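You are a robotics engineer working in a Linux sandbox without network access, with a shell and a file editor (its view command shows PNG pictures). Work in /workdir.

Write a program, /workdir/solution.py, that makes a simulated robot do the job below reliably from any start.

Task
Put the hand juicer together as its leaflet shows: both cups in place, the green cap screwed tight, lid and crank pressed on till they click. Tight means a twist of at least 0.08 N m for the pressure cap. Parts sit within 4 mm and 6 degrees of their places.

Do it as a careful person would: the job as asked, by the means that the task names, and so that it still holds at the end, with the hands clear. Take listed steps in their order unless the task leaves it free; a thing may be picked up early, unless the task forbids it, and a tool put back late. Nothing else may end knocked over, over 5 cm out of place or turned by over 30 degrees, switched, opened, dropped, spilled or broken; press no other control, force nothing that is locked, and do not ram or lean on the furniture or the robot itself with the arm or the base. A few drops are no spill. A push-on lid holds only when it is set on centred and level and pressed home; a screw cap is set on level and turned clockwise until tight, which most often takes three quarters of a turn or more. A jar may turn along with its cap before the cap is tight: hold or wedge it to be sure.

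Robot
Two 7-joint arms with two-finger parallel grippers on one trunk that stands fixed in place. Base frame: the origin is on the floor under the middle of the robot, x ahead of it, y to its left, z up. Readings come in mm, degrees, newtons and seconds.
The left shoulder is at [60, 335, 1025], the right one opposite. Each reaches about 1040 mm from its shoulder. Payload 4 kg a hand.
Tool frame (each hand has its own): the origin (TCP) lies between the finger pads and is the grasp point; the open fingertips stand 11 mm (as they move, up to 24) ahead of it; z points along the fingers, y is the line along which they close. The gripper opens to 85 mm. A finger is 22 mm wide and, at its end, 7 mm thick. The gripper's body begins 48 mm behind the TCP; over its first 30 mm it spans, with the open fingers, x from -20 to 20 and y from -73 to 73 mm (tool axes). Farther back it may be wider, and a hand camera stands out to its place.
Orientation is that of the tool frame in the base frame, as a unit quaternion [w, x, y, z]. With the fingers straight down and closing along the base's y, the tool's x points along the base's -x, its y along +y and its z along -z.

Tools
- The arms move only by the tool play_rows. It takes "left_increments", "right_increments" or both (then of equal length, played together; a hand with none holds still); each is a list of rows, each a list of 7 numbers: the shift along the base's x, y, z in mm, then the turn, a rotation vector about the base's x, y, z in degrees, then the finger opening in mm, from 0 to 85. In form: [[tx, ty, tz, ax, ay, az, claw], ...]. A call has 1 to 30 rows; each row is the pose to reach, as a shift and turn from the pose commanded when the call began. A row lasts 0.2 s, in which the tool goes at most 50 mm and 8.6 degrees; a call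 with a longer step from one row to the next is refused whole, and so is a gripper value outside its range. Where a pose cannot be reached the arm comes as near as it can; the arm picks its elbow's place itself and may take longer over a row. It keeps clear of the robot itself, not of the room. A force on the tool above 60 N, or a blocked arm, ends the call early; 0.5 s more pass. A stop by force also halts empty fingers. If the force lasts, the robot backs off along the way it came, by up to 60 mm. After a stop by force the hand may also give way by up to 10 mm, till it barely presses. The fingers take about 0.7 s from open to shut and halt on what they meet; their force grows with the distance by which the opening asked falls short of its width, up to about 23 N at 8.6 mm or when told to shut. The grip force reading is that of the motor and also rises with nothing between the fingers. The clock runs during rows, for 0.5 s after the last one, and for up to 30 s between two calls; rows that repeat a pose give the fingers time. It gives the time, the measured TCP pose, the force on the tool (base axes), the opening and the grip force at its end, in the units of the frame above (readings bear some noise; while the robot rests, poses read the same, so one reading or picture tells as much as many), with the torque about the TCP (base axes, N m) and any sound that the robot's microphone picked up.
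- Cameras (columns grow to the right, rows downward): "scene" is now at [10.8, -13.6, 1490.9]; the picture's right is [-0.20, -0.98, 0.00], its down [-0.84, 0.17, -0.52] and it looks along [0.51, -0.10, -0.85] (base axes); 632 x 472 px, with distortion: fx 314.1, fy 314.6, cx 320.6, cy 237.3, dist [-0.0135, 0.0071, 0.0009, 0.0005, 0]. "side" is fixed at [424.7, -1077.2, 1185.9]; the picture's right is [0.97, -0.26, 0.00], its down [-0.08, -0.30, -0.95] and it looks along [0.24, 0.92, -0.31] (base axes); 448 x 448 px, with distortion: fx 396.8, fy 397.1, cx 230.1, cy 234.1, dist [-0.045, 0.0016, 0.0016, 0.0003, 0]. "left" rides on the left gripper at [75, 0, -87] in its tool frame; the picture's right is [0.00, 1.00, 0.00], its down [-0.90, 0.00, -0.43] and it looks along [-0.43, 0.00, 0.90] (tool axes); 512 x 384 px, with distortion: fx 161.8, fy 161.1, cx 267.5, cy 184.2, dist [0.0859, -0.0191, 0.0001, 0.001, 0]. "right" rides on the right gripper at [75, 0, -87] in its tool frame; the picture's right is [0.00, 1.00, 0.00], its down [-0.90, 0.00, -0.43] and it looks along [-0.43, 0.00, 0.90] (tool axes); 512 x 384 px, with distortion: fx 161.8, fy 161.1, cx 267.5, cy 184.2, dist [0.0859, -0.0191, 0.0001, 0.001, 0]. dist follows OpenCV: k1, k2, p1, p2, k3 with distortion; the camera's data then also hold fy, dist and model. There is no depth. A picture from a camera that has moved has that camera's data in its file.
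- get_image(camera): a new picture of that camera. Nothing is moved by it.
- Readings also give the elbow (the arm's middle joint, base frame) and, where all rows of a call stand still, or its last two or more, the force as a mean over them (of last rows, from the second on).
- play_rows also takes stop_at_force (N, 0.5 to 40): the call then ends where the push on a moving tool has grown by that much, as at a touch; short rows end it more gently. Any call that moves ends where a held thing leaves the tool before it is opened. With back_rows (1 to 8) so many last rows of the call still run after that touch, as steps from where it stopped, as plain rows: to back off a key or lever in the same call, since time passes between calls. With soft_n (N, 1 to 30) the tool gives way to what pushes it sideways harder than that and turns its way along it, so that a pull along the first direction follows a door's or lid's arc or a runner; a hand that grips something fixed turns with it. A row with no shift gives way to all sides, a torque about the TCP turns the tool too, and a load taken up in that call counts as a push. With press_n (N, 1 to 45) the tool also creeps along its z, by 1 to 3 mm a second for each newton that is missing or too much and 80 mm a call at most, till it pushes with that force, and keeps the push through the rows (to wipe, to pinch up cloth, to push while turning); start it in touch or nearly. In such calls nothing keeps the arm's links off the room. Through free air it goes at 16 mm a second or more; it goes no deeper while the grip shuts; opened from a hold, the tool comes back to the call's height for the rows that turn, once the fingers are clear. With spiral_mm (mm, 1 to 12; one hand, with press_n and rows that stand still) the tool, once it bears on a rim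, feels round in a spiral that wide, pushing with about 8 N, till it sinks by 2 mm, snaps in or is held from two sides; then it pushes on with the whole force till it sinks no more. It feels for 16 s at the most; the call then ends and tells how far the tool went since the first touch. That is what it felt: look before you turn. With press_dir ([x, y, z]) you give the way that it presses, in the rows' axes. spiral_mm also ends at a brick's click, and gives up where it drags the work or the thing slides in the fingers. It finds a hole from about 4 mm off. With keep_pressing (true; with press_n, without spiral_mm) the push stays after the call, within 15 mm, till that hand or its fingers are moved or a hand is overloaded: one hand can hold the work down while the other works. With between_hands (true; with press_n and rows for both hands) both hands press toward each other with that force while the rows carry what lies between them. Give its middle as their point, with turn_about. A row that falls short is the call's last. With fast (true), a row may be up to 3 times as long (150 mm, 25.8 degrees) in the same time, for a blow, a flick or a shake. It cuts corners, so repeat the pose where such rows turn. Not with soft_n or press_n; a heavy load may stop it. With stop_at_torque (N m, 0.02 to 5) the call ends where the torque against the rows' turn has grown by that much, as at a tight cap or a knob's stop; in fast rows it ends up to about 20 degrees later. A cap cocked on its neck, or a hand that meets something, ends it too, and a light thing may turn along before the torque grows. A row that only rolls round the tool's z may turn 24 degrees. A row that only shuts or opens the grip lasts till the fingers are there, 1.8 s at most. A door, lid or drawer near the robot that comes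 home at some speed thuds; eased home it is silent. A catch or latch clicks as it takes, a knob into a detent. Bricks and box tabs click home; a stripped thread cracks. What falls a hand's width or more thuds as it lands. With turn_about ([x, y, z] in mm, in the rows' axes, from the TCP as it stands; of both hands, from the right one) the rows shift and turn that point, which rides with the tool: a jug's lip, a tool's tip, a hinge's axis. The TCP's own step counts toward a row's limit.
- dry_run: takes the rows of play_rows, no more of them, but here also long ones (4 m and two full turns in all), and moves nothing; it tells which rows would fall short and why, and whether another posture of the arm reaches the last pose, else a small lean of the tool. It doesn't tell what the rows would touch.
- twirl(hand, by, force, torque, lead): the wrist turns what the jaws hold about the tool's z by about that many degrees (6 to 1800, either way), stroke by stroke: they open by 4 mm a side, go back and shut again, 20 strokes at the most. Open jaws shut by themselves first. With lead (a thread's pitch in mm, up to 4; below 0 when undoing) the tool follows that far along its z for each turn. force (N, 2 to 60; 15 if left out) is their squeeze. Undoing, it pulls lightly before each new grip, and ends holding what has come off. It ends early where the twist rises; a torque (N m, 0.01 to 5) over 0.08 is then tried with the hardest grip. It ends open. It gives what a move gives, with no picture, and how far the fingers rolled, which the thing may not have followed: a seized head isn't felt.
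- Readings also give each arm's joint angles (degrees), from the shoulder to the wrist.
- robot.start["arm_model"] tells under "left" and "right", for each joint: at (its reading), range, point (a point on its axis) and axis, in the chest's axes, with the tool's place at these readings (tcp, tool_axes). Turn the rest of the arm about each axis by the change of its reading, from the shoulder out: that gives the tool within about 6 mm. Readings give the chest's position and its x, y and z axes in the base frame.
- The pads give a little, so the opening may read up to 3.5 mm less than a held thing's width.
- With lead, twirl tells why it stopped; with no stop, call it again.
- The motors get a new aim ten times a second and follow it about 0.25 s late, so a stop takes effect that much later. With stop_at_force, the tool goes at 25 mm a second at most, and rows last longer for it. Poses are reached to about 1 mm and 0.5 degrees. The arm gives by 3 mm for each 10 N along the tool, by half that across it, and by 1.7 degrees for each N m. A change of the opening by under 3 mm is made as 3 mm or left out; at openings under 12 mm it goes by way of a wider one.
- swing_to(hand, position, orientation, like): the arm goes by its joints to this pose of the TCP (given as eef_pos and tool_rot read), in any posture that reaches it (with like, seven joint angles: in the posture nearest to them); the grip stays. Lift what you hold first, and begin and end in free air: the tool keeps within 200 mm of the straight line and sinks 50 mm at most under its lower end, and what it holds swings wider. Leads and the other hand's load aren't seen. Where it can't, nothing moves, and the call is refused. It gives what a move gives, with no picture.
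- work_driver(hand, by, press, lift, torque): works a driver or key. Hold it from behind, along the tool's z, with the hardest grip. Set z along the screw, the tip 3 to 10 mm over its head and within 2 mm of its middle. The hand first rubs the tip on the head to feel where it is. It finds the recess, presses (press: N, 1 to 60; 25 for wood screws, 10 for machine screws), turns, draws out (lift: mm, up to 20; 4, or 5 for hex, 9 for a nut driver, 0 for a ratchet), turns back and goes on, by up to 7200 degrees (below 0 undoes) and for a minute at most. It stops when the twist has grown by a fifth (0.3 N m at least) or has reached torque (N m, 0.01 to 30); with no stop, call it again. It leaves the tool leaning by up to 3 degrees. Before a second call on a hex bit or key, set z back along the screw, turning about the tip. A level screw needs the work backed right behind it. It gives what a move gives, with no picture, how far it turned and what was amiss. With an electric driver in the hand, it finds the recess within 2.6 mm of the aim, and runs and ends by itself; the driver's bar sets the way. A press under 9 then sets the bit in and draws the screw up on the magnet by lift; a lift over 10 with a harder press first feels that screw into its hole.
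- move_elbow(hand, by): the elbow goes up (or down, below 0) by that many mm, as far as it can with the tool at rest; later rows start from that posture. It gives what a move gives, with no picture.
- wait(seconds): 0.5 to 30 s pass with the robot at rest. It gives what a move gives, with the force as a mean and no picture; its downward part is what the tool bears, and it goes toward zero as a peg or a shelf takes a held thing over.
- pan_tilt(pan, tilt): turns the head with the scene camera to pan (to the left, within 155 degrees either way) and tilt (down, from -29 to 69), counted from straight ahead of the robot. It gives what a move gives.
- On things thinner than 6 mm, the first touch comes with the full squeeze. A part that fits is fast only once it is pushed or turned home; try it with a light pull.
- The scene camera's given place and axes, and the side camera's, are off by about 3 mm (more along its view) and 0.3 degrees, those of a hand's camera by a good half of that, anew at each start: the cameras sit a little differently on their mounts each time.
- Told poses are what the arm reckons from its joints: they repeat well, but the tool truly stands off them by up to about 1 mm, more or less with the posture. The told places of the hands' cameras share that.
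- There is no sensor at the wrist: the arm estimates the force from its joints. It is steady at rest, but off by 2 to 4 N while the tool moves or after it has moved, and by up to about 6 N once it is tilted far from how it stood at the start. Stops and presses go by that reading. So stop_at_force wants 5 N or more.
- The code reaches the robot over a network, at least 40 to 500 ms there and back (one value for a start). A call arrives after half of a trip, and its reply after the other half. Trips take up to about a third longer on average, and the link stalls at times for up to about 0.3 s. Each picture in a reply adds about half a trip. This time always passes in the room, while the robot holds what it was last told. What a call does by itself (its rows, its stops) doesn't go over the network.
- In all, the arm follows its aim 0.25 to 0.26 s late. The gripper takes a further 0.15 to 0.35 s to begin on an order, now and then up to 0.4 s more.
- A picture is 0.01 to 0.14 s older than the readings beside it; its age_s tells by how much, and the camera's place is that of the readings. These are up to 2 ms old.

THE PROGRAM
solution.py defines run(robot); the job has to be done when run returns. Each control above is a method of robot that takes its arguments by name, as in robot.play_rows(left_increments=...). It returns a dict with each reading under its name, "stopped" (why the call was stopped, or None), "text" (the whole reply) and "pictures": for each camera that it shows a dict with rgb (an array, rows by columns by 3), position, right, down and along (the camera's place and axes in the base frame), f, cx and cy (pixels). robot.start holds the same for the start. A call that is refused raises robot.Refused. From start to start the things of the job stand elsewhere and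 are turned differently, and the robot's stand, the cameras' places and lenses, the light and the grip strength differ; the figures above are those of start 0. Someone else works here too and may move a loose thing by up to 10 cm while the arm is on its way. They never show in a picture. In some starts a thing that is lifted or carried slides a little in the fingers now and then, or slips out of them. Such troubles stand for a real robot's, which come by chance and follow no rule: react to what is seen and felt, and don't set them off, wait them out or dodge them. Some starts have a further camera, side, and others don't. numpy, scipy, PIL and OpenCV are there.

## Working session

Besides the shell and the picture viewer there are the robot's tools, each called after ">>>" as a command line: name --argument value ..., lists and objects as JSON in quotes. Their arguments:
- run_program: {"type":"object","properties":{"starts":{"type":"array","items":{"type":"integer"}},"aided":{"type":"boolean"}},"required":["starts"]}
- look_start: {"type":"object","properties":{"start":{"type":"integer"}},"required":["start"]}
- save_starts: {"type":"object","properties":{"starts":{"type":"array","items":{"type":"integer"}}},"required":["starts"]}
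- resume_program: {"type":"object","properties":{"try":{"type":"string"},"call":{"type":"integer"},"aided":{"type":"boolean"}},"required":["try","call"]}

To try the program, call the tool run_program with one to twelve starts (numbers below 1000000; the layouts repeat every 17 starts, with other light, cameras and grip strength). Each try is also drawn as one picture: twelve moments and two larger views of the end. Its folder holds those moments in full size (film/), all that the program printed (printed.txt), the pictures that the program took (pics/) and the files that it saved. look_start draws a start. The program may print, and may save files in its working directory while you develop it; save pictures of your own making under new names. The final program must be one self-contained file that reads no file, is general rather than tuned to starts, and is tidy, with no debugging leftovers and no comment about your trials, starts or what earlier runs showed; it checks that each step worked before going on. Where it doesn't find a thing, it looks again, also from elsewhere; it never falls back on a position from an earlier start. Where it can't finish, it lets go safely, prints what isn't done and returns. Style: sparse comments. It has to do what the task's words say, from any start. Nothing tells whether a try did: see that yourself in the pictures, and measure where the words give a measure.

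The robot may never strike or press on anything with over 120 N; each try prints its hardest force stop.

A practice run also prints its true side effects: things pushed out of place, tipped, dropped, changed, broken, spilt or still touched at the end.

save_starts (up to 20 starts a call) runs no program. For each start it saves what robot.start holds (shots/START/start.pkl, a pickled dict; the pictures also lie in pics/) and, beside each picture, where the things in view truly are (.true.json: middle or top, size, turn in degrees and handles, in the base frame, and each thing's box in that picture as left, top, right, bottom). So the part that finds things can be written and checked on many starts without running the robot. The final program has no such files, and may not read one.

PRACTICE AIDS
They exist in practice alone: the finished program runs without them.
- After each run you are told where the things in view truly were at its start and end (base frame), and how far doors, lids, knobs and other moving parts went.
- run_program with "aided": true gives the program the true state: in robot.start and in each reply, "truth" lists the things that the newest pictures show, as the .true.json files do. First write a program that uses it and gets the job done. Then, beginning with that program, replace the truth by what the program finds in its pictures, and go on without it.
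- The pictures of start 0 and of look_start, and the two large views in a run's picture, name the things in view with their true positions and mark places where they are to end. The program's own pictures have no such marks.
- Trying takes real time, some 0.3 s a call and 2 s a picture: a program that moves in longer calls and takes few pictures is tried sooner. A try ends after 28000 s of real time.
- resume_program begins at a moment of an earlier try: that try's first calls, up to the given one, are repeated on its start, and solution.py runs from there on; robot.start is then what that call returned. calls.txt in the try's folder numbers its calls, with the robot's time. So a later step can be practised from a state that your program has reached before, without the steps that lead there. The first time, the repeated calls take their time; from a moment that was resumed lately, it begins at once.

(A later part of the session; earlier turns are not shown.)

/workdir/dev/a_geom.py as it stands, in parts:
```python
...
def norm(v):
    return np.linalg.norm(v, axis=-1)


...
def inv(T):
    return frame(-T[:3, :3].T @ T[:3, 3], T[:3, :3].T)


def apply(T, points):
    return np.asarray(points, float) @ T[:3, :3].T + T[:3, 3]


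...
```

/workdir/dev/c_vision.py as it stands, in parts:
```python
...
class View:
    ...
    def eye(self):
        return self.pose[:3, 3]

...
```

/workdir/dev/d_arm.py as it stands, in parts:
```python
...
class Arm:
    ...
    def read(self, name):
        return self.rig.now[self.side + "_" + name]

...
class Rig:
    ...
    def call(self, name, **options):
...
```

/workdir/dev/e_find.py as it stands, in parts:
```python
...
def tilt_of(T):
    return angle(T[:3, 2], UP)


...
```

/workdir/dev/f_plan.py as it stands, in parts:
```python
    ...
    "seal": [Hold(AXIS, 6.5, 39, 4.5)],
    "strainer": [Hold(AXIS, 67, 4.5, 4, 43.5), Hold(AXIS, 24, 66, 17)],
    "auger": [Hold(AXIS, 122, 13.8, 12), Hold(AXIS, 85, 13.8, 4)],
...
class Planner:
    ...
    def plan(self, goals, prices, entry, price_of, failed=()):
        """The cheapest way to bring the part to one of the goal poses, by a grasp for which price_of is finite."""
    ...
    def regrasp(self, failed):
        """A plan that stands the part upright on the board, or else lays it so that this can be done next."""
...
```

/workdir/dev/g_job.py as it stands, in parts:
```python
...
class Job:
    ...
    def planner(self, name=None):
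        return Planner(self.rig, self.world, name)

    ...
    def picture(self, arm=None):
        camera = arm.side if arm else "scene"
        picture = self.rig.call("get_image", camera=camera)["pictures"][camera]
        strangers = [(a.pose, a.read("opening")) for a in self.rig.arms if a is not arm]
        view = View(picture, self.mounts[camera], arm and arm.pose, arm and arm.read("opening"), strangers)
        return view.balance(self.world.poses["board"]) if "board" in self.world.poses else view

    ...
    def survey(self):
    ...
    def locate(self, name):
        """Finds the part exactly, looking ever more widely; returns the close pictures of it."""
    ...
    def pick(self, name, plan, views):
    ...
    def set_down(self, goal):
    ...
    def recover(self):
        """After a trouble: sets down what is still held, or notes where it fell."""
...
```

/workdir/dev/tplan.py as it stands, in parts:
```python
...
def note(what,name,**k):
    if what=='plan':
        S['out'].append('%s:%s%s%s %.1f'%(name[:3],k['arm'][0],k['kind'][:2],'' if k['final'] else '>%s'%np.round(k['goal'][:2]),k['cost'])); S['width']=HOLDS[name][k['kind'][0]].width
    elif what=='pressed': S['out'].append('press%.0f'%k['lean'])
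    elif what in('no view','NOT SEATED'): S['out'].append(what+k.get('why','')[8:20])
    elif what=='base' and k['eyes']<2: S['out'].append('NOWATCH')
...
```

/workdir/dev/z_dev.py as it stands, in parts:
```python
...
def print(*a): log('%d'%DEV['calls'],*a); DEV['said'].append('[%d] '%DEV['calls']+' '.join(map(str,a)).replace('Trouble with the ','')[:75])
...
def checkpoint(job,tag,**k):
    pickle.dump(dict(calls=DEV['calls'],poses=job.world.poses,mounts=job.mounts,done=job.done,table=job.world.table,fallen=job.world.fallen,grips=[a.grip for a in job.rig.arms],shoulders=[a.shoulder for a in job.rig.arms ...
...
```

```bash
cd /workdir/dev; cat g_job.py z_dev.py
```

```text
# ---------------------------------------------------------------- the job

# For each part, in the leaflet's order: what guides it, its pose on that, from how high it is led in,
# how far above its seat it is let go, and how far off it may end.
Seat = namedtuple("Seat", "base pose entry short slack")
SEATS = {
    "pulp cup": Seat("stand", shift(-CUP_X, 0, DECK), 6, -1, 2.2),
    "juice cup": Seat("stand", shift(CUP_X, 0, DECK), 6, -1, 2.2),
    "bowl": Seat("stand", shift(z=DRUM), 20, -1, 2.2),
    "cap": Seat("bowl", shift(STUD_X, 0, 29), 8, 0, 3.5),
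    "seal": Seat("bowl", shift(z=5), 75, 33, 4.5),
    "strainer": Seat("bowl", shift(z=14), 66, -1, 3.5),
    "auger": Seat("bowl", shift(z=18), 62, -1, 3.5),
    "lid": Seat("auger", shift(z=51), 91, -1, 3.5),
    "pusher": Seat("lid", shift(0, CHUTE_Y, 26.3), 28, -1, 3.5),
    "crank": Seat("auger", shift(z=125), 17, -0.5, 3.5),
}
# For the parts that click: the height of the face to press, the opening to press with, the headings of the fingers.
PRESSES = {"lid": (26.3, 30, (75, 90, 105, 255, 270, 285)), "crank": (21, 0, range(0, 360, 30))}
CAP_TURNED = shift(STUD_X, 0, 27)
TIGHT = 0.2


class Load:
    """A part in a hand; pose is its pose in the tool's frame."""

    def __init__(self, name, plan, pose):
        self.name, self.plan, self.arm, self.pose = name, plan, plan.arm, pose
        self.width = plan.arm.read("opening")

    @property
    def held(self):
        return self.arm.read("opening") > max(0.5 * self.width, self.width - 12)


class Job:
    def __init__(self, robot):
        self.rig, self.world = Rig(robot), World()
        self.mounts = {camera: np.eye(4) for camera in HANDS + ("scene",)}
        self.done, self.failed, self.load, self.lost_at, self.strokes = [], [], None, None, 0

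    def planner(self, name=None):
        return Planner(self.rig, self.world, name)

    # Moving

    def glide(self, poses):
        """Moves both hands at once, high above everything."""
        if self.rig.play({arm: paced(arm.pose, arm.sweep(arm.pose, T)) + [T] for arm, T in poses.items()}):
            raise Trouble("the arms were stopped: " + self.rig.now["stopped"])

    def travel(self, arm, T, opening=85.0):
        load = self.load if self.load and self.load.arm is arm else None
        if load:
            up, across, down = self.planner(load.name).route(arm, T, arm.read("opening"), load.pose)
        else:
            up, across, down = self.planner().route(arm, T, opening)
            if arm.grip != opening:
                self.check(arm, self.rig.go(arm, up))
                arm.grip, up = opening, []
        self.check(arm, self.rig.play({arm: paced(arm.pose, up + across) + paced(across[-1], down, 28) + [T]}))
        if np.any(vec(*apart(arm.pose, T)) > (8, 4)):
            raise Trouble("the %s arm did not get there" % arm.side)

    def check(self, arm, stopped=None):
        if self.load and self.load.arm is arm:
            self.world.poses[self.load.name] = arm.pose @ self.load.pose
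            if not self.load.held:
                raise Trouble("it slipped out of the fingers")
        if stopped:
            raise Trouble("the %s arm was stopped: %s" % (arm.side, stopped))

    def park(self, arm):
        if apart(arm.pose, arm.home)[0] > 20:
            self.travel(arm, arm.home)

    def ease(self, arm, T, step=5.0, enough=2.0):
        """Moves straight to T till it is held up by something; returns the way left."""
        left = np.inf
        while True:
            stopped = self.rig.go(arm, [T], step, 2.0, stop_at_force=7)
            self.check(arm)
            before, left = left, apart(arm.pose, T)[0]
            if not stopped or left < enough or left > before - 1.5:
                return left

    # Looking

    def picture(self, arm=None):
        camera = arm.side if arm else "scene"
        picture = self.rig.call("get_image", camera=camera)["pictures"][camera]
        strangers = [(a.pose, a.read("opening")) for a in self.rig.arms if a is not arm]
        view = View(picture, self.mounts[camera], arm and arm.pose, arm and arm.read("opening"), strangers)
        return view.balance(self.world.poses["board"]) if "board" in self.world.poses else view

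    def overview(self):
        """Pictures of the whole board from the head and from both hands."""
        def eyes_at(x, y, side):
            T = pointing((0, 0, 0), 180, -12)
            return {arm: frame(vec(x, y + arm.sign * side, height) - apply(T, LENS)) @ T for arm in self.rig.arms}

        height = 1035 + 65 * ("strainer" in self.done)
        self.glide(eyes_at(480, 0, 470))
        for pan, tilt in ((0, 50), (-12, 58), (12, 58), (0, 42)):
            self.rig.call("pan_tilt", pan=pan, tilt=tilt)
            views = [self.picture()]
            if "stand" in self.world.poses or self.world.find_stand(views[0]):
                break
        else:
            raise Trouble("the stand is not to be seen")
        x, y = self.world.poses["stand"][:2, 3]
        for dx, side in ((-170, 370), (-170, 130), (-20, 130), (-20, 370), (130, 370), (130, 130)):
            self.glide(eyes_at(x + dx, y, side))
            views += [self.picture(arm) for arm in self.rig.arms]
        self.glide({arm: arm.home for arm in self.rig.arms})
        return views

    def survey(self):
        world, views = self.world, self.overview()
        world.find_surroundings(views)
        for name in LOOKS:
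            score, T = world.search(name, views)
            if score > LIKELY:
                world.poses[name] = T
            note("surveyed", name, score=score)

    def peer(self, arms, *sight):
        """Takes one of the arms to a viewpoint; returns which, if any."""
        for arm, T in itertools.islice(self.planner().viewpoints(arms, *sight), 0, 12, 3):
            try:
                self.travel(arm, T)
                return arm
            except Trouble as trouble:
                note("no view", "", why=str(trouble))
                continue
        return None

    def views_of(self, target, size, count=2, slopes=(20, 40), seen=()):
        """Pictures of a place from different sides."""
        arms, views = self.rig.arms, []
        self.park(min(arms, key=lambda arm: arm.sign * target[1]))
        for _ in range(count):
            arm = self.peer(arms, target, size, 150 + size, slopes, [v.eye for v in [*seen, *views]])
            if arm:
                self.park(arm.other)
                views.append(self.picture(arm))
                arms = [arm]
        if not views:
            raise Trouble("no hand can look there")
        return views

    def look_widely(self, name, everywhere):
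        world = self.world
        place = world.middle(name) if name in world.poses else self.lost_at
        if everywhere or place is None:
            for arm in self.rig.arms:
                self.park(arm)
            views = self.overview()
        else:
            views = self.views_of(place, 110, 4, (15, 35))
        spots = [] if place is None else place + np.mgrid[-80:81:40, -80:81:40, 0:1].reshape(3, -1).T
        score, T = world.search(name, views, sorted(spots, key=lambda p: norm(p - place)))
        note("wide", name, score=score, at=None if T is None else T[:3, 3])
        if score > LIKELY / 2:
            world.poses[name] = T

    def locate(self, name):
        """Finds the part exactly, looking ever more widely; returns the close pictures of it."""
        world, views = self.world, []
        for stage in range(4):
            if stage or name not in world.poses:
                self.look_widely(name, stage > 1)
            for _ in range(2 * (name in world.poses)):
                aim = world.middle(name)
                views = self.views_of(aim, SHAPES[name].radius, seen=views)
                score, T = world.find_again(name, views)
                if score > LIKELY:
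                    world.poses[name] = T
                note("located", name, score=score, by=norm(world.middle(name) - aim))
                if score > (LIKELY if stage else SURE) and norm(world.middle(name) - aim) < 30:
                    world.follow([n for n in LOOKS if n in world.poses and n != name and n not in self.done
                                  and norm(world.middle(n) - aim) < 250], views)
                    return views
                if score < LIKELY:
                    break
        raise Trouble("it is not to be found")

    def in_hand(self, views):
        """Measures how the part sits in the fingers, where it may have slid or swung."""
        load, tool = self.load, self.load.arm.pose
        shape, others, pivot = SHAPES[load.name], self.world.others(load.name), load.plan.grasp.point
        freedom = 2, 1, 2, 1.5, 3, 1.5 + 1.5 * shape.keyed

        def fitted(P):
            return fit(shape, P, views, freedom, others, (4, 3, 2, 1.5, 1.2), tool[:3, :3], pivot)

        tries = [(drop + abs(swing), fitted(nudged(tool @ load.pose, np.r_[-UP * drop, tool[:3, 1] * swing], pivot)))
                 for drop in (0, 6) for swing in (0, -10, 10)]
        P = fitted(max(tries, key=lambda t: support(shape, t[1], views, others)[0] - 0.003 * t[0])[1])
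        moved = np.r_[apply(inv(tool) @ P, pivot) - apply(load.pose, pivot), turn_of((inv(tool) @ P @ inv(load.pose))[:3, :3])]
        self.world.poses[load.name], load.pose = P, inv(tool) @ P
        note("in hand", load.name, support=support(shape, P, views, others), moved=moved)

    def seat_of(self, name, like=None):
        """The part's pose when it is in place; a round part keeps the heading that it has in the pose like."""
        seat = self.world.poses[SEATS[name].base] @ SEATS[name].pose
        return seat if like is None or SHAPES[name].keyed else seat @ rz(heading((inv(seat) @ like)[:3, 0]))

    def anchored(self, name, views):
        base, _, entry, _, _ = SEATS[name]
        return self.world.anchored(base, self.seat_of(name)[:3, 3] + UP * entry, views)

    def seated(self, name, views):
        world, shape = self.world, SHAPES[name]
        if norm(world.poses[name][:3, 3] - self.seat_of(name)[:3, 3]) > 15:
            return False
        views = self.anchored(name, views)
        seat, others = self.seat_of(name), world.others(name)
        T = fit(shape, seat, views, (3, 3, 2, 2, 2, 3 * shape.keyed), others)
        off, share = inv(seat) @ T, support(shape, T, views, others)[0]
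        good = (share > 0.15 and norm(off[:2, 3]) < SEATS[name].slack and abs(off[2, 3]) < 3.5
                and tilt_of(off) < 4.5 + 4.5 * (name == "crank") and abs(heading(off[:3, 0])) < 4)
        world.poses[name] = seat @ shift(*off[:2, 3]) @ rz(heading(off[:3, 0])) if good else T
        note("seated" if good else "NOT SEATED", name, share=share, off=off[:3, 3], tilt=tilt_of(off), yaw=heading(off[:3, 0]))
        return good

    # Handling

    def choose(self, name):
        """A plan that takes the part to its seat, or else one step nearer to a pose from which that can be done."""
        def price_of(grasp):
            return abs(grasp.lean) / 10 if grasp.kind[0] == 0 and abs(grasp.lean) <= 24 else np.inf

        planner, (_, _, entry, short, _) = self.planner(name), SEATS[name]
        heights, turns = (short, short + 9, short + 18) if short > 0 else (0,), (0,) if SHAPES[name].keyed else range(0, 360, 15)
        goals = [self.seat_of(name) @ shift(z=z) @ rz(a) for z in heights for a in turns]
        prices = np.repeat(np.arange(len(heights)), len(turns))
        direct = planner.plan(goals, prices, entry - short + 14, price_of, self.failed)
        other = planner.regrasp(self.failed) if not direct or direct.cost > 9 else None
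        if other and (not direct or other.cost + 6 < direct.cost):
            return other, False
        if not direct:
            raise Trouble("there is no way to take it")
        return direct, True

    def pick(self, name, plan, views):
        arm, grasp, world, shape = plan.arm, plan.grasp, self.world, SHAPES[name]
        self.park(arm.other)
        self.failed.append((arm, world.poses[name] @ grasp.tool))
        self.travel(arm, backed(self.planner(name).at_part(world.poses[name], grasp), 45), plan.opening)
        view = self.picture(arm)
        P = fit(shape, world.poses[name], views + [view], (1.5, 1.5, 0.3, 0.3, 0.3, 1.5 * shape.keyed), world.others(name), (2, 1.5, 1.2))
        score = world.score(name, P, [view])
        note("pregrasp", name, score=score)
        if score < SURE:
            better, elsewhere = world.find_again(name, [view])
            note("pregrasp again", name, score=better, by=apart(elsewhere, P)[0])
            if score < LIKELY / 2 or better > 1.3 * score and norm(apply(elsewhere, shape.middle) - apply(P, shape.middle)) > 5:
                world.poses[name] = elsewhere if better > LIKELY else P
                raise Trouble("it is no longer where it was")
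        world.poses[name], T = P, self.planner(name).at_part(P, grasp)
        self.check(arm, self.rig.go(arm, [backed(T, 40)]))
        if self.ease(arm, T) > 2:
            self.rig.go(arm, [backed(T, 45)], 12)
            raise Trouble("the hand met something on its way")
        width = self.rig.set_grip(arm, 0)
        note("gripped", name, width=width, expected=grasp.hold.width)
        if not -6 < width - grasp.hold.width < 6 or width < 2:
            self.rig.set_grip(arm, plan.opening)
            self.rig.go(arm, [backed(T, 45)], 12)
            raise Trouble("the fingers missed it")
        self.failed.pop()
        self.load = Load(name, plan, inv(T) @ P)
        self.check(arm, self.rig.go(arm, [arm.raised(T, T[2, 3] + 25)], 8))
        self.in_hand([self.picture(arm)])

    def let_go(self):
        arm, self.load = self.load.arm, None
        self.rig.set_grip(arm, arm.read("opening") + 11)
        self.check(arm, self.rig.go(arm, [backed(arm.pose, 45)], 12))

    def set_down(self, goal):
        load, arm = self.load, self.load.arm
        self.travel(arm, shift(z=25) @ goal @ inv(load.pose))
        self.in_hand([self.picture(arm)])
        T = goal @ inv(load.pose)
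        T = shift(z=max(-0.5, 1 - self.planner(load.name).hand_over_floor(T, load.width))) @ T
        self.check(arm, self.rig.go(arm, [shift(z=12) @ T], 10))
        left = self.ease(arm, T, 2, 4)
        note("set down", load.name, left=left)
        self.let_go()

    def lower(self, T):
        """Leads the held part down its guide to the tool pose T; returns the way left."""
        arm, (_, _, entry, short, _) = self.load.arm, SEATS[self.load.name]
        if short > 0:
            short = (self.load.plan.goal - self.seat_of(self.load.name))[2, 3]
        self.check(arm, self.rig.go(arm, [shift(z=entry + 4) @ T], 5))
        left = self.ease(arm, shift(z=max(entry - 12, short)) @ T, 1.2, 3)
        if entry - 12 > short and left < 3:
            return self.ease(arm, shift(z=short) @ T, 3, 3)
        return arm.pose[2, 3] - T[2, 3] - short

    def insert(self):
        """Seats the held part while the other hand watches; returns pictures of the result."""
        load, arm, name = self.load, self.load.arm, self.load.name
        entry = SEATS[name].entry

        def aim():
            return self.seat_of(name, load.plan.goal) @ inv(load.pose)

        self.travel(arm, shift(z=entry + 14) @ aim())
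        below = np.vstack([apply(shift(z=-d) @ arm.pose, hand_cloud()) for d in (entry / 2, entry + 14)])
        eyes = [arm, self.peer([arm.other], self.world.poses[name][:3, 3], 45, 230, (55, 70), [apply(arm.pose, LENS)], below)]
        eyes = [eye for eye in eyes if eye]
        for miss in ((0, 0), (0, 0), (1.2, 0), (-1.2, 0), (0, 1.2), (0, -1.2)):
            self.in_hand(self.anchored(name, [self.picture(eye) for eye in eyes]))
            note("base", SEATS[name].base, eyes=len(eyes))
            T = shift(*miss) @ aim()
            left = self.lower(T)
            note("lowered", name, left=left, force=arm.read("ft_force"))
            if left < 4.5:
                self.let_go()
                self.world.poses[name] = self.seat_of(name)
                views = [self.picture(eye) for eye in eyes]
                self.park(arm.other)
                return views
            peek(self, eyes[-1])
            self.check(arm, self.rig.go(arm, [shift(z=entry + 14) @ T], 8))
        raise Trouble("it does not go in")

    def recover(self):
        """After a trouble: sets down what is still held, or notes where it fell."""
        load, world = self.load, self.world
        if load and load.held:
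            planner = self.planner(load.name)
            for tilt in sorted(LOOKS[load.name].tilts, key=lambda t: abs(abs(t) - tilt_of(world.poses[load.name])))[:2]:
                goal = planner.place_for(load, tilt)
                if goal is not None:
                    self.park(load.arm.other)
                    return self.set_down(goal)
            raise Trouble("there is no place to set it down")
        if load:
            self.load, self.lost_at = None, world.rested(load.name, world.poses.pop(load.name))[:3, 3] + 20 * UP
            world.fallen.add(load.name)

    # Fastening

    def hand_at_cap(self, bowl, headings):
        """Brings open fingers round the cap of a bowl at this pose, to close along these headings of the bowl."""
        cap = bowl @ CAP_TURNED
        grasp = grasps("cap")[0].tool
        choices = [(0, [cap @ rz(a - 90 + flip) @ grasp for a in headings]) for flip in (0, 180)]
        arm, poses = self.planner("cap").handiest(choices, 44, 45)
        self.park(arm.other)
        self.travel(arm, backed(poses[0], 45), 44)
        if self.ease(arm, poses[0]) > 2:
            raise Trouble("the hand met something on its way to the cap")
        return arm, poses[0]

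    def screw(self):
        """Turns the cap clockwise, stroke by stroke, till it twice resists with well over the twist asked."""
        arm, first = self.hand_at_cap(self.world.poses["bowl"], (-45, -90, -135))
        twists = [0, 0]
        while min(twists[-2:]) < TIGHT:
            if self.strokes > 24:
                raise Trouble("it does not get tight")
            self.check(arm, self.rig.go(arm, [first]))
            if not 24 < self.rig.set_grip(arm, 0) < 35:
                self.rig.set_grip(arm, 44)
                raise Trouble("the fingers missed it")
            stopped = self.rig.roll(arm, 90, stop_at_torque=0.25)
            if stopped:
                self.rig.roll(arm, 8)
            held = arm.read("moment")[2]
            self.rig.set_grip(arm, 44)
            twists.append(held - arm.read("moment")[2])
            self.strokes += 1
            note("stroke", "cap", n=len(twists) - 2, rolled=apart(arm.pose, first)[1], held=held, twist=twists[-1])
        self.check(arm, self.rig.go(arm, [backed(arm.pose, 45)], 12))

    def centre_bowl(self):
        """The bowl can swing round the stand's pin; fingers that close on the cap where it belongs swing it back."""
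        world, aim = self.world, 0.0
        for _ in range(4):
            views = self.views_of(world.middle("bowl"), 110, 2, (30, 45))
            views = world.anchored("stand", self.seat_of("bowl")[:3, 3], views)
            T = fit(SHAPES["bowl"], world.poses["bowl"], views, (3, 3, 0.3, 0, 0, 3), world.others("bowl", "cap"))
            self.move_bowl(T)
            off = inv(self.seat_of("bowl")) @ T
            note("centred?", "bowl", off=off[:3, 3], yaw=heading(off[:3, 0]), share=support(SHAPES["bowl"], T, views, world.others("bowl"))[0])
            if norm(off[:2, 3]) < 1.8:
                return views
            arm, _ = self.hand_at_cap(self.seat_of("bowl") @ shift(y=PIN_Y) @ rz(aim) @ shift(y=-PIN_Y), (-57,))
            self.rig.set_grip(arm, 0)
            self.rig.set_grip(arm, 44)
            self.check(arm, self.rig.go(arm, [backed(arm.pose, 45)], 12))
        raise Trouble("the bowl does not stay centred")

    def move_bowl(self, T):
        world = self.world
        for name in list(SEATS)[:1:-1]:
            if name in self.done:
                world.poses[name] = T @ inv(world.poses["bowl"]) @ world.poses[name]

    def press(self, name):
        """Presses the part home with the fingertips, right on its axis, till it clicks."""
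        top, opening, headings = PRESSES[name]
        P = self.world.poses[name]
        tools = [(abs(lean) / 8, touching(apply(P, (0, 0, top)), frame(R=P[:3, :3]) @ rz(a) @ DOWN @ ry(lean), opening))
                 for a in headings for lean in (0, -8, 8, -16, 16, -24, 24)]
        rise = 70 if opening else 30
        arm, (T,) = self.planner().handiest([(price, [shift(z=6) @ T]) for price, T in tools], opening, rise)
        self.park(arm.other)
        self.travel(arm, shift(z=rise) @ T, opening)
        self.ease(arm, T)
        left = self.ease(arm, shift(z=-10) @ T, 1.5, 7)
        for force in (22, 30, 40):
            if not self.rig.clicks and left < 9:
                self.rig.play({arm: [arm.pose] * 6}, press_n=force, press_dir=[0, 0, -1])
                note("pressed", name, left=left, force=arm.read("ft_force"), at=arm.pose[:3, 3] - T[:3, 3] + 6 * UP, lean=angle(T[:3, 2], -UP))
        self.rig.go(arm, [shift(z=10) @ arm.pose, shift(z=rise) @ T], 10)
        if not self.rig.clicks:
            raise Trouble("it does not click")

    # The steps

    def put_in_place(self, name):
        """One try at it; returns whether the part is in place."""
        views = self.locate(name)
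        if self.seated(name, views):
            return True
        plan, final = self.choose(name)
        note("plan", name, arm=plan.arm.side, kind=plan.grasp.kind, cost=plan.cost, final=final, opening=plan.opening, goal=plan.goal[:3, 3])
        self.pick(name, plan, views)
        if not final:
            self.set_down(plan.goal)
        return final and self.seated(name, self.insert())

    def install(self, name):
        caught = self.strokes or name in PRESSES and self.rig.clicks
        if not caught and not self.put_in_place(name):
            return False
        if name == "cap":
            self.screw()
        if name in PRESSES and not self.rig.clicks:
            self.press(name)
        self.done.append(name)
        return True

    def set_aside(self, name):
        views = self.locate(name)
        plan = self.planner(name).regrasp(self.failed)
        if plan:
            note("plan", name, arm=plan.arm.side, kind=plan.grasp.kind, cost=plan.cost, final=False, opening=plan.opening, goal=plan.goal[:3, 3])
            self.pick(name, plan, views)
            self.set_down(plan.goal)
        return True

    def persist(self, step, name):
        self.rig.clicks = self.strokes = 0
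        for _ in range(10):
            try:
                self.recover()
                if step(name):
                    return
            except Trouble as trouble:
                print("Trouble with the %s: %s." % (name, trouble))
        raise Trouble("the %s could not be put in place" % name)

    def make_room(self):
        """Sets aside early any part that will be hard to get at once those before it are in place."""
        seats = {}
        for name, seat in SEATS.items():
            if name in self.world.poses:
                future = copy.copy(self.world)
                future.poses = {**self.world.poses, **seats}
                if Planner(self.rig, future, name).taking_cost() > max(8, self.planner(name).taking_cost() + 3):
                    self.persist(self.set_aside, name)
            seats[name] = {**self.world.poses, **seats}[seat.base] @ seat.pose

    def assemble(self):
        self.make_room()
        for name in SEATS:
            if name not in self.done:
                checkpoint(self, name)
                self.persist(self.install, name)
                if name in ("cap", "crank"):
                    self.centre_bowl()

    def finish(self):
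        try:
            self.recover()
            for arm in sorted(self.rig.arms, key=lambda arm: -arm.pose[2, 3]):
                self.park(arm)
        except Trouble as trouble:
            print("Could not clear the hands: %s." % trouble)


def run(robot):
    job = Job(robot)
    try:
        job.survey()
        job.assemble()
    except Trouble as trouble:
        print("Stopped: %s. Not done: %s." % (trouble, ", ".join(name for name in SEATS if name not in job.done)))
    job.finish()


# ---------------------------------------------------------------- DEV ONLY
import pickle, time as _time
TN={'bowl':'juicer bowl','lid':'juicer lid','seal':'seal ring','cap':'pressure cap','stand':'juicer stand','board':'juicer board','leaflet':'juicer leaflet'}
DEV=dict(calls=0,truth={},job=None,log=[],trace=[],said=[])
_print=print
def log(*a): _print(*a,file=open('notes.txt','a'))
def print(*a): log('%d'%DEV['calls'],*a); DEV['said'].append('[%d] '%DEV['calls']+' '.join(map(str,a)).replace('Trouble with the ','')[:75])
_call=Rig.call
def _dev_call(self,name,**o):
    r=_call(self,name,**o); DEV['calls']+=1
    tr=r.pop('truth',None); tr=tr['things'] if isinstance(tr,dict) else tr
    for t in tr or (): DEV['truth'][t['name']]=dict(t,call=DEV['calls'])
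    if name=='get_image':
        c=o['camera']; j=DEV['job']
        DEV['log'].append(dict(call=DEV['calls'],camera=c,pic=r['pictures'][c],hands={a.side:(a.pose,a.read('opening')) for a in self.arms},truth=dict(DEV['truth']),poses=dict(j.world.poses),mounts=copy.deepcopy(j.mounts)))
    if r['stopped'] and 'as much as was asked' not in r['stopped'] and 'torque grew' not in r['stopped']: log('   [%d] stopped: %s'%(DEV['calls'],str(r['stopped'])[:110]))
    for line in r['text'].split('\n'):
        if any(w in line.lower() for w in ('sound','heard','short','click')): log('   [%d] %s'%(DEV['calls'],line[:200]))
    if name!='get_image': DEV['trace'].append((DEV['calls'],r['time'],name,{k:v for k,v in o.items() if 'incr' not in k},r['stopped'],{a.side:(a.pose,a.read('opening'),a.read('ft_force'),a.read('joint angles')) for a in self.arms}))
    return r
Rig.call=_dev_call
_init=Job.__init__
def _dev_init(self,robot): _init(self,robot); DEV['job']=self
Job.__init__=_dev_init
def _fmt(v):
    if isinstance(v,(float,np.floating)): return '%.2f'%v
    if isinstance(v,(np.ndarray,list,tuple)): return '['+' '.join('%.1f'%x if isinstance(x,(float,np.floating)) and abs(x)>=1 else _fmt(x) for x in v)+']'
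    return str(v)
def _err(name):
    t=DEV['truth'].get(TN.get(name,name)); P=DEV['job'].world.poses.get(name)
    if t is None or P is None: return ''
    h=SHAPES[name].hull; e=apply(P,(h.min(0)+h.max(0))/2)-t['centre']
    return 'err[%.1f %.1f %.1f] tilt %.0f:%s'%(*e,tilt_of(P),t.get('tilt'))+(' yaw %.1f'%wrap(heading(P[:3,0])-t['yaw']) if SHAPES[name].keyed and tilt_of(P)<20 else '')+(' (old)' if t['call']<DEV['calls']-1 else '')
def note(what,name,**k):
    log('%d %.0fs %s %s: %s %s'%(DEV['calls'],DEV['job'].rig.now['time'],what,name,' '.join('%s=%s'%(a,_fmt(b)) for a,b in k.items()),_err(name)))
def peek(job,arm):
    if arm: job.picture(arm)
def checkpoint(job,tag,**k):
    pickle.dump(dict(calls=DEV['calls'],poses=job.world.poses,mounts=job.mounts,done=job.done,table=job.world.table,fallen=job.world.fallen,grips=[a.grip for a in job.rig.arms],shoulders=[a.shoulder for a in job.rig.arms],**k),open('ck_%s.pkl'%tag.replace(' ','_'),'wb'))
def restore(robot,path):
    c=pickle.load(open(path,'rb'))
    if 'arm_model' not in robot.start: robot.start['arm_model']=pickle.load(open('/workdir/shots/0/start.pkl','rb'))['arm_model']
    job=Job(robot); job.world.poses=c['poses']; job.mounts=c['mounts']; job.done=c['done']; job.world.table=c['table']; job.world.fallen=c.get('fallen',set()); DEV['calls']=c['calls']
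    for a,g,s in zip(job.rig.arms,c['grips'],c['shoulders']): a.grip,a.shoulder=g,s
    return job,c
_run=run
def run(robot):
    try: (globals().get('experiment') or _run)(robot)
    except Exception:
        import traceback; log(traceback.format_exc()); _print(traceback.format_exc()[-500:])
    finally:
        for l in DEV['log']: l['pic']=dict(l['pic'],rgb=cv2.imencode('.png',l['pic']['rgb'])[1])
        pickle.dump(DEV['log'],open('log.pkl','wb')); pickle.dump(DEV['trace'],open('trace.pkl','wb'))
        _print('done %d; '%len(DEV['job'].done)+' '.join(DEV['said'][:6]))
def from_truth(job,name):
    t=DEV['truth'][TN.get(name,name)]; h=SHAPES[name].hull; m=(h.min(0)+h.max(0))/2; R=rz(t['yaw'])
    job.world.poses[name]=frame(vec(*t['centre'][:2],t['foot_top_z'][0])-apply(R,m*vec(1,1,0)))@R
def tshow(*names):
    log('   ',DEV['calls'],' | '.join('%s %s y%d t%d z%s'%(n,_fmt(t['centre'][:2]),t['yaw'],t['tilt'],t['foot_top_z'][0]) for n in names for t in [DEV['truth'][TN.get(n,n)]]))
```

```bash
cd /workdir/dev; cat tplan.py rl.py load.py x4.py tfind.py
```

```text
from rl import *
import types
class R:
    start=pickle.load(open('/workdir/shots/0/start.pkl','rb'))
def setpose(rig,arm,T):
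    q=Rotation.from_matrix(T[:3,:3]).as_quat(); n=rig.now=dict(rig.now)
    n[arm.side+'_eef_pos']=T[:3,3]; n[arm.side+'_tool_rot']=[q[3],*q[:3]]; J=list(n[arm.side+'_joint angles']); J[6]=arm.sign*arm.posture(T)[2]; n[arm.side+'_joint angles']=J
S=dict(rows=0,out=[],job=None,width=0,turn=0)
def play(self,paths,**o):
    self.now=dict(self.now,stopped=None)
    for arm,path in paths.items():
        S['rows']+=len(path)+3
        for A,B in zip([arm.pose]+path,path):
            d,a=apart(A,B)
            if d>50 or a>8.6 and d>.01: S['out'].append('LONGROW %.0f %.1f'%(d,a))
        m=min(arm.distance(T) for T in path)
        if m<165: S['out'].append('near%.0f %s %s'%(m,arm.side,[f.name for f in __import__('traceback').extract_stack()[-5:-1]]))
        setpose(self,arm,path[-1]); self.now[arm.side+'_opening']=arm.grip or S['width']
        self.now[arm.side+'_moment']=[0,0,.5*(arm.grip==0)]
    if 'press_n' in o: self.clicks+=1
Rig.play=play
Job.picture=lambda self,arm=None: types.SimpleNamespace(eye=apply(arm.pose,LENS))
World.find_again=lambda self,n,v:(.6,self.poses[n]); World.follow=lambda *a:None; World.anchored=lambda s,n,p,v:v; World.score=lambda *a:.6
G['fit']=lambda shape,T,*a,**k:T; G['support']=lambda *a,**k:(.6,200)
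Job.in_hand=lambda self,v:None
def note(what,name,**k):
    if what=='plan':
        S['out'].append('%s:%s%s%s %.1f'%(name[:3],k['arm'][0],k['kind'][:2],'' if k['final'] else '>%s'%np.round(k['goal'][:2]),k['cost'])); S['width']=HOLDS[name][k['kind'][0]].width
    elif what=='pressed': S['out'].append('press%.0f'%k['lean'])
    elif what in('no view','NOT SEATED'): S['out'].append(what+k.get('why','')[8:20])
    elif what=='base' and k['eyes']<2: S['out'].append('NOWATCH')
G['note']=note; G['peek']=G['checkpoint']=lambda *a,**k:None; G['print']=lambda s:S['out'].append(s)
def mkjob(i):
    job=Job(R); P,M,T=pickle.load(open(f'world{i}.pkl','rb')); P['ring']=P['board']@shift(*RING); job.world.poses=P; job.world.table=T
    for a in job.rig.arms: setpose(job.rig,a,a.home)
    return job
def one(i):
    S.update(rows=0,out=[]); job=mkjob(i); t=time.time()
    try: job.assemble()
    except Trouble as e: S['out'].append('STOP %s'%e)
    job.finish()
    return '%d: %s | %.0fs sim, %.0fs cpu'%(i,', '.join(S['out']),S['rows']*.2,time.time()-t)
if __name__=='__main__':
    from multiprocessing import Pool
    for r in Pool(2).imap(one,[int(a) for a in sys.argv[1:]] or range(17)): print(r[:900],flush=True)
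"""helpers to reload a run's log"""
import os; os.environ['OMP_NUM_THREADS']=os.environ['OPENBLAS_NUM_THREADS']='1'
from load import *
G=build(['a_geom','b_hand','b_parts','c_vision','d_arm','e_find','f_plan','g_job']); globals().update({k:v for k,v in G.items() if k!='__name__'})
cv2.setNumThreads(1)
from view import sheet,label,virt,proj
TN={'bowl':'juicer bowl','lid':'juicer lid','seal':'seal ring','cap':'pressure cap','stand':'juicer stand','board':'juicer board','leaflet':'juicer leaflet'}
def rlog(run):
    L=pickle.load(open(glob.glob(f'/workdir/runs/{run}*/log.pkl')[0],'rb'))
    for l in L: l['pic']['rgb']=cv2.imdecode(l['pic']['rgb'],1)
    return L
def mkview(l,mounts=None,board=None):
    c=l['camera']; h=l['hands'].get(c,(None,None))
    v=View(l['pic'],(mounts or l['mounts'])[c],h[0],h[1],[x for k,x in l['hands'].items() if k!=c])
    board=l['poses'].get('board') if board is None else board
    return v.balance(board) if board is not None else v
def boxmid(k): h=SHAPES[k].hull; return (h.min(0)+h.max(0))/2
def tru(l,k): return l['truth'].get(TN.get(k,k))
def crop(l,c,half,N=300,draw=(),up=(0,0,1),mounts=None,tag=''):
    """upright crop around c; draw=[(name,T)]"""
    P=dict(l['pic']); v=mkview(l,mounts); Q=v.pose
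    P.update(position=Q[:3,3],right=Q[:3,0],down=Q[:3,1],along=Q[:3,2],cx=P['cx']-.5,cy=P['cy']-.5)
    a=unit(vec(*c)-Q[:3,3]); up=vec(*up)
    if abs(a@up)>.97: up=vec(1,0,0)
    W=virt(P,c,half,N,up); im=W['rgb'].copy()
    for (n,T),col in zip(draw,itertools.cycle([(0,255,255),(255,0,255),(255,255,0)])):
        p=SHAPES[n].edges(apply(inv(T),v.eye))[0]
        for u in proj(W,apply(T,p)):
            if abs(u).max()<5000: cv2.circle(im,(int(u[0]*16),int(u[1]*16)),12,col,-1,cv2.LINE_AA,4)
    return label(im,'%d %s %s'%(l['call'],l['camera'][0],tag))
OUT='/workdir/pics/s.png'
def tpose(l,k):
    t=tru(l,k); R=rz(t['yaw']); return frame(vec(*t['centre'])-apply(R,boxmid(k)*vec(1,1,0))-UP*(t['centre'][2]-t['foot_top_z'][0]))@R
import sys,pickle,glob,json,time
sys.path.insert(0,'/workdir/dev')
def build(files):
    g=sys.modules['__main__'].__dict__.setdefault('_G',{'__name__':'__main__'})
    for f in files: exec(compile(open(f'/workdir/dev/{f}.py').read(),f'/workdir/dev/{f}.py','exec'),g)
    return g
def survey(i):
    f=glob.glob(f'/workdir/runs/00[67]_start{34+i}/log.pkl')[0]; log=pickle.load(open(f,'rb')); T={}
    for l in log:
        tr=l[5]; tr=tr['things'] if isinstance(tr,dict) else tr
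        for t in tr or (): T[t['name']]=t
    return log,T
def experiment(robot):
    job=Job(robot); job.survey(); name='strainer'; rig=job.rig
    checkpoint(job,name)
    for k in range(3):
        views=job.locate(name); plan=job.planner(name).regrasp(job.failed)
        T=job.world.poses[name]@plan.grasp.tool
        note("plan", name, arm=plan.arm.side, kind=plan.grasp.kind, cost=plan.cost, goal=plan.goal[:3, 3], y=T[:3,1], z=T[:3,2])
        if plan.grasp.kind[0]==0: break
        try:
            job.pick(name,plan,views); job.set_down(plan.goal)
        except Trouble as t: print(t); job.recover()
from rl import *
def slog(i):
    return rlog(f'01[01]_start{51+i}') if i<17 else rlog({17:'014_start60',18:'012_start43',19:'012_start19'}[i])[:13]
def err(W,T,k):
    t=T.get(TN.get(k,k))
    if t is None or k not in W.poses: return '?!!'
    P=W.poses[k]
    e=apply(P,boxmid(k))-t['centre']; e=e[:2] if k in('stand','board') else e; r='%.1f'%norm(e); bad=norm(e)>3.5
    if t.get('tilt') or tilt_of(P)>.1: r+='/t%.0f:%d'%(tilt_of(P),t['tilt']); bad|=abs(tilt_of(P)-t['tilt'])>5
    if SHAPES[k].keyed and not t['tilt']: y=wrap(heading(P[:3,0])-t['yaw']); r+='/y%.1f'%y; bad|=abs(y)>4
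    return r+('!!' if bad else '')
def setup(i):
    L=slog(i); M={c:np.eye(4) for c in('left','right','scene')}
    V=[mkview(l,M) for l in L]; W=World(); W.find_stand(V[0])
    W.find_surroundings(V)
    return L,M,V,W
def one(i):
    t0=time.time(); L,M,V,W=setup(i); T=L[-1]['truth']
    out=f'{i}: stand {err(W,T,"stand")} board {err(W,T,"board")} {"" if "leaflet" in W.poses else "NOLEAF"}'
    for k in LOOKS:
        S=W.spots(k,V); c=T[TN.get(k,k)]['centre'] if k!='ring' else (0,0,0)
        rank=[j for j,s in enumerate(S) if norm(s[:2]-c[:2])<SHAPES[k].radius*.8+10][:1]
        s,P=W.search(k,V)
        if P is not None: W.poses[k]=P
        e=err(W,T,k) if k!='ring' else str(np.round(apply(inv(W.poses['board']),P[:3,3]))) if P is not None else ''
        if '!!' in e or not rank or rank[0]>2 or s<.4 or k=='ring': out+=f'| {k[:5]} {s*100:.0f} r{rank[0] if rank else "-"} {e} '
    pickle.dump((W.poses,M,W.table),open(f'/workdir/dev/world{i}.pkl','wb'))
    return out+f'{time.time()-t0:.0f}s'
if __name__=='__main__':
    from multiprocessing import Pool
    for r in Pool(2).imap(one,[int(a) for a in sys.argv[1:]] or range(20)): print(r,flush=True)
```

```bash
cd /workdir; ls runs/026*; for d in runs/026*; do echo == $d; grep -v surveyed $d/notes.txt | cut -c1-220 | head -30; done
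```

```text
runs/026_start68:
calls.txt
ck_strainer.pkl
film
film.png
log.pkl
notes.txt
pics
printed.txt
solution.py
trace.pkl

runs/026_start69:
calls.txt
ck_strainer.pkl
film
film.png
log.pkl
notes.txt
pics
printed.txt
solution.py
trace.pkl

runs/026_start72:
calls.txt
ck_strainer.pkl
film
film.png
log.pkl
notes.txt
pics
printed.txt
solution.py
trace.pkl

runs/026_start79:
calls.txt
ck_strainer.pkl
film
film.png
log.pkl
notes.txt
pics
printed.txt
solution.py
trace.pkl
== runs/026_start68
26 66s located strainer: score=0.44 by=0.64 err[0.5 -0.6 0.1] tilt 51:51
26 66s plan strainer: arm=right kind=[1 -90 0] cost=11.58 goal=[741.4 -375.2 772.3] y=[0.20 0.96 -0.20] z=[0.59 -0.28 -0.75] err[0.5 -0.6 0.1] tilt 51:51
28 74s pregrasp strainer: score=0.26 err[0.5 -0.6 0.1] tilt 51:51
28 74s pregrasp again strainer: score=0.31 by=3.48 err[0.5 -0.6 0.1] tilt 51:51
31 83s gripped strainer: width=48.10 expected=66 err[-22.4 0.5 -17.1] tilt 51:32
33 the fingers missed it
37 94s located strainer: score=0.60 by=8.37 err[-0.2 0.2 -0.5] tilt 0:0
37 94s plan strainer: arm=right kind=[0 16 180] cost=3.28 goal=[724.6 -346.1 752.0] y=[0.26 -0.97 0.00] z=[0.27 0.07 -0.96] err[-0.2 0.2 -0.5] tilt 0:0
== runs/026_start69
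26 62s located strainer: score=0.46 by=1.63 err[0.5 0.9 -1.1] tilt 70:71
26 62s plan strainer: arm=right kind=[1 110 0] cost=11.48 goal=[649.3 -317.1 772.3] y=[-0.60 -0.80 0.00] z=[0.51 -0.38 -0.77] err[0.5 0.9 -1.1] tilt 70:71
28 65s pregrasp strainer: score=0.28 err[0.5 0.9 -1.1] tilt 70:71
28 65s pregrasp again strainer: score=0.49 by=7.54 err[0.5 0.9 -1.1] tilt 70:71
28 it is no longer where it was
32 72s located strainer: score=0.45 by=7.25 err[0.6 0.3 -2.0] tilt 70:71
32 72s plan strainer: arm=right kind=[1 -90 0] cost=12.62 goal=[649.3 -258.9 772.3] y=[0.60 0.80 0.00] z=[0.27 -0.20 -0.94] err[0.6 0.3 -2.0] tilt 70:71
34 77s pregrasp strainer: score=0.36 err[0.6 0.3 -2.0] tilt 70:71
37 83s gripped strainer: width=47.60 expected=66 err[-27.3 21.5 -1.9] tilt 71:72
39 the fingers missed it
43 93s located strainer: score=0.43 by=33.61 err[0.6 1.4 -1.8] tilt 71:71
47 106s located strainer: score=0.43 by=1.04 err[-0.1 0.6 -1.9] tilt 71:71
47 106s plan strainer: arm=right kind=[1 110 0] cost=12.71 goal=[649.3 -317.1 772.3] y=[-0.60 -0.80 0.00] z=[0.51 -0.38 -0.77] err[-0.1 0.6 -1.9] tilt 71:71
49 110s pregrasp strainer: score=0.26 err[-0.1 0.6 -1.9] tilt 71:71
49 110s pregrasp again strainer: score=0.45 by=3.78 err[-0.1 0.6 -1.9] tilt 71:71
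   [52] stopped: stopped in row 2 (right hand): the held thing left the tool; the commanded pose is now the measured one
52 115s gripped strainer: width=47.60 expected=66 err[-19.0 16.4 -18.6] tilt 71:66
54 the fingers missed it
== runs/026_start72
26 62s located strainer: score=0.49 by=4.48 err[0.8 1.5 -0.6] tilt 70:70
26 62s plan strainer: arm=right kind=[1 90 0] cost=10.15 goal=[541.0 -165.2 772.3] y=[-0.54 -0.84 0.00] z=[0.29 -0.18 -0.94] err[0.8 1.5 -0.6] tilt 70:70
28 67s pregrasp strainer: score=0.39 err[0.8 1.5 -0.6] tilt 70:70
   [31] stopped: stopped in row 2 (right hand): the held thing left the tool; the commanded pose is now the measured one
31 73s gripped strainer: width=47.60 expected=66 err[-27.2 17.3 -1.5] tilt 70:67
33 the fingers missed it
37 82s located strainer: score=0.44 by=34.05 err[0.2 0.0 -0.7] tilt 70:70
41 93s located strainer: score=0.41 by=1.76 err[0.9 1.2 -1.8] tilt 70:70
41 93s plan strainer: arm=right kind=[1 90 0] cost=10.22 goal=[541.0 -165.2 772.3] y=[-0.63 -0.78 0.00] z=[0.27 -0.21 -0.94] err[0.9 1.2 -1.8] tilt 70:70
43 100s pregrasp strainer: score=0.36 err[0.9 1.2 -1.8] tilt 70:70
46 106s gripped strainer: width=47.90 expected=66 err[-22.3 19.9 -6.7] tilt 70:67
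48 the fingers missed it
52 115s located strainer: score=0.28 by=22.11 err[-7.1 5.4 -4.8] tilt 70:71
56 125s located strainer: score=0.33 by=2.80 err[-4.6 6.7 -5.3] tilt 68:71
64 139s wide strainer: score=0.17 at=[763.2 -270.7 759.2] err[-4.6 6.7 -5.3] tilt 68:71
68 168s located strainer: score=0.26 by=18.67 err[-4.6 -6.5 -2.9] tilt 68:71
68 168s plan strainer: arm=right kind=[1 90 0] cost=10.28 goal=[541.0 -165.2 772.3] y=[-0.56 -0.83 0.00] z=[0.31 -0.20 -0.93] err[-4.6 -6.5 -2.9] tilt 68:71
70 172s pregrasp strainer: score=0.08 err[-4.6 -6.5 -2.9] tilt 68:71
70 172s pregrasp again strainer: score=0.47 by=17.55 err[-4.6 -6.5 -2.9] tilt 68:71
70 it is no longer where it was
== runs/026_start79
26 66s located strainer: score=0.53 by=2.56 err[0.7 0.7 -0.2] tilt 70:70
26 66s plan strainer: arm=left kind=[1 90 0] cost=10.46 goal=[531.7 202.7 772.3] y=[-0.01 -1.00 0.00] z=[0.34 -0.00 -0.94] err[0.7 0.7 -0.2] tilt 70:70
28 71s pregrasp strainer: score=0.46 err[0.7 0.7 -0.2] tilt 70:70
31 77s gripped strainer: width=47.70 expected=66 err[-31.6 0.6 -1.4] tilt 71:73
33 the fingers missed it
37 86s located strainer: score=0.41 by=31.34 err[-1.4 -1.0 2.1] tilt 71:71
   [38] heard: thud
41 96s located strainer: score=0.48 by=151.74 err[-3.8 -0.7 0.6] tilt 70:70
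49 108s wide strainer: score=0.39 at=[890.1 78.8 762.4] err[-3.8 -0.7 0.6] tilt 70:70
53 143s located strainer: score=0.41 by=4.03 err[-0.3 -2.6 -1.5] tilt 69:70
53 143s plan strainer: arm=left kind=[1 110 0] cost=13.62 goal=[544.0 190.4 772.3] y=[-0.53 -0.85 0.00] z=[0.56 -0.34 -0.76] err[-0.3 -2.6 -1.5] tilt 69:70
55 146s pregrasp strainer: score=0.20 err[-0.3 -2.6 -1.5] tilt 69:70
55 146s pregrasp again strainer: score=0.23 by=6.18 err[-0.3 -2.6 -1.5] tilt 69:70
58 154s gripped strainer: width=48.10 expected=66 err[-24.3 15.3 -9.4] tilt 69:82
60 the fingers missed it
64 162s located strainer: score=0.39 by=28.22 err[0.8 1.6 -1.1] tilt 71:70
64 162s plan strainer: arm=left kind=[1 110 0] cost=13.93 goal=[544.0 190.4 772.3] y=[-0.43 -0.87 -0.24] z=[0.66 -0.11 -0.75] err[0.8 1.6 -1.1] tilt 71:70
66 167s pregrasp strainer: score=0.21 err[0.8 1.6 -1.1] tilt 71:70
66 167s pregrasp again strainer: score=0.34 by=2.97 err[0.8 1.6 -1.1] tilt 71:70
69 175s gripped strainer: width=46.70 expected=66 err[-8.2 12.0 -25.8] tilt 71:89
71 the fingers missed it
```

```bash
cd /workdir; cat > dev/t.py <<'E'
from rl import *
for i in (0,1,3,4,11):
    P,M,T=pickle.load(open(f'/workdir/dev/world{i}.pkl','rb'))
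    S=P['strainer']; B=P['board']
    print(i,'strainer foot',S[:3,3].round(0),'axis',S[:3,2].round(2),'mouth',apply(S,(0,0,72)).round(0),'in board',apply(inv(B),S[:3,3]).round(0),'stand',P['stand'][:3,3].round(0), 'leaflet', P.get('leaflet',np.eye(4))[:3,3].round(0), 'in leaflet',apply(inv(P.get('leaflet',np.eye(4))),apply(S,(0,0,72))).round(0))
    print('   near:',[(n,int(norm(P[n][:2,3]-S[:2,3]))) for n in P if n!='strainer' and norm(P[n][:2,3]-S[:2,3])<200])
E
python3 dev/t.py
```

```text
0 strainer foot [ 798. -375.  758.] axis [ 0.78 -0.04  0.63] mouth [ 854. -377.  803.] in board [275. 174.  18.] stand [651. -95. 752.] leaflet [ 870. -404.  740.] in leaflet [-44.  27.  49.]
   near: [('leaflet', 78), ('lid', 182)]
1 strainer foot [ 803. -238.  762.] axis [ 0.76 -0.57  0.33] mouth [ 858. -279.  786.] in board [170. 174.  22.] stand [660. -59. 752.] leaflet [ 910. -302.  740.] in leaflet [-66.  27.  18.]
   near: [('leaflet', 124), ('juice cup', 113)]
3 strainer foot [ 674. -283.  761.] axis [ 0.94 -0.06  0.33] mouth [ 742. -288.  785.] in board [269. 200.  21.] stand [493. -13. 752.] leaflet [ 764. -243.  740.] in leaflet [-42. -43.  29.]
   near: [('leaflet', 98), ('auger', 189), ('juice cup', 129)]
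4 strainer foot [ 676. -151.  763.] axis [ 0.8  -0.5   0.34] mouth [ 733. -187.  787.] in board [242. 192.  23.] stand [508.  95. 752.] leaflet [ 773. -188.  740.] in leaflet [-57.   2.  24.]
   near: [('leaflet', 104), ('lid', 187)]
11 strainer foot [700.  69. 761.] axis [ 0.95 -0.02  0.32] mouth [768.  68. 784.] in board [-72. 208.  21.] stand [516. -15. 752.] leaflet [ 757. -334.  740.] in leaflet [-17. 402.  41.]
   near: []
```

```bash
cd /workdir
sed -i 's/Hold(AXIS, 24, 66, 17)/Hold(AXIS, -4, 47.7, 7)/' dev/b_parts.py dev/f_plan.py dev/e_find.py; grep -n '"strainer": \[' dev/*.py
cat > dev/x5.py <<'E'
def experiment(robot):
    job=Job(robot); job.survey(); name='strainer'; rig=job.rig
    checkpoint(job,name)
    for k in range(3):
      try:
        views=job.locate(name); plan=job.planner(name).regrasp(job.failed)
        T=job.world.poses[name]@plan.grasp.tool
        note("plan", name, arm=plan.arm.side, kind=plan.grasp.kind, cost=plan.cost, goal=plan.goal[:3, 3], y=T[:3,1], z=T[:3,2])
        if tilt_of(job.world.poses[name])<10: break
        job.pick(name,plan,views)
        for s in (2,6):
            rig.call('wait',seconds=s); job.picture(plan.arm); note('hang',name,o=plan.arm.read('opening'))
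        job.set_down(plan.goal)
      except Trouble as t: print(t); job.recover()
E
python3 dev/tplan.py 0 1 3 4 11
```

```text
dev/f_plan.py:14:    "strainer": [Hold(AXIS, 67, 4.5, 4, 43.5), Hold(AXIS, -4, 47.7, 7)],multiprocessing.pool.RemoteTraceback: 
"""
Traceback (most recent call last):
  File "/workdir/dev/tplan.py", line 38, in one
    S.update(rows=0,out=[]); job=mkjob(i); t=time.time()
                                 ~~~~~^^^
  File "/workdir/dev/tplan.py", line 34, in mkjob
    job=Job(R); P,M,T=pickle.load(open(f'world{i}.pkl','rb')); P['ring']=P['board']@shift(*RING); job.world.poses=P; job.world.table=T
                                  ~~~~^^^^^^^^^^^^^^^^^^^^^^
FileNotFoundError: [Errno 2] No such file or directory: 'world0.pkl'
"""

The above exception was the direct cause of the following exception:

Traceback (most recent call last):
  File "/workdir/dev/tplan.py", line 45, in <module>
    for r in Pool(2).imap(one,[int(a) for a in sys.argv[1:]] or range(17)): print(r[:900],flush=True)
             ~~~~~~~~~~~~^^^^^^^^^^^^^^^^^^^^^^^^^^^^^^^^^^^^^^^^^^^^^^^^^
FileNotFoundError: [Errno 2] No such file or directory: 'world0.pkl'
```

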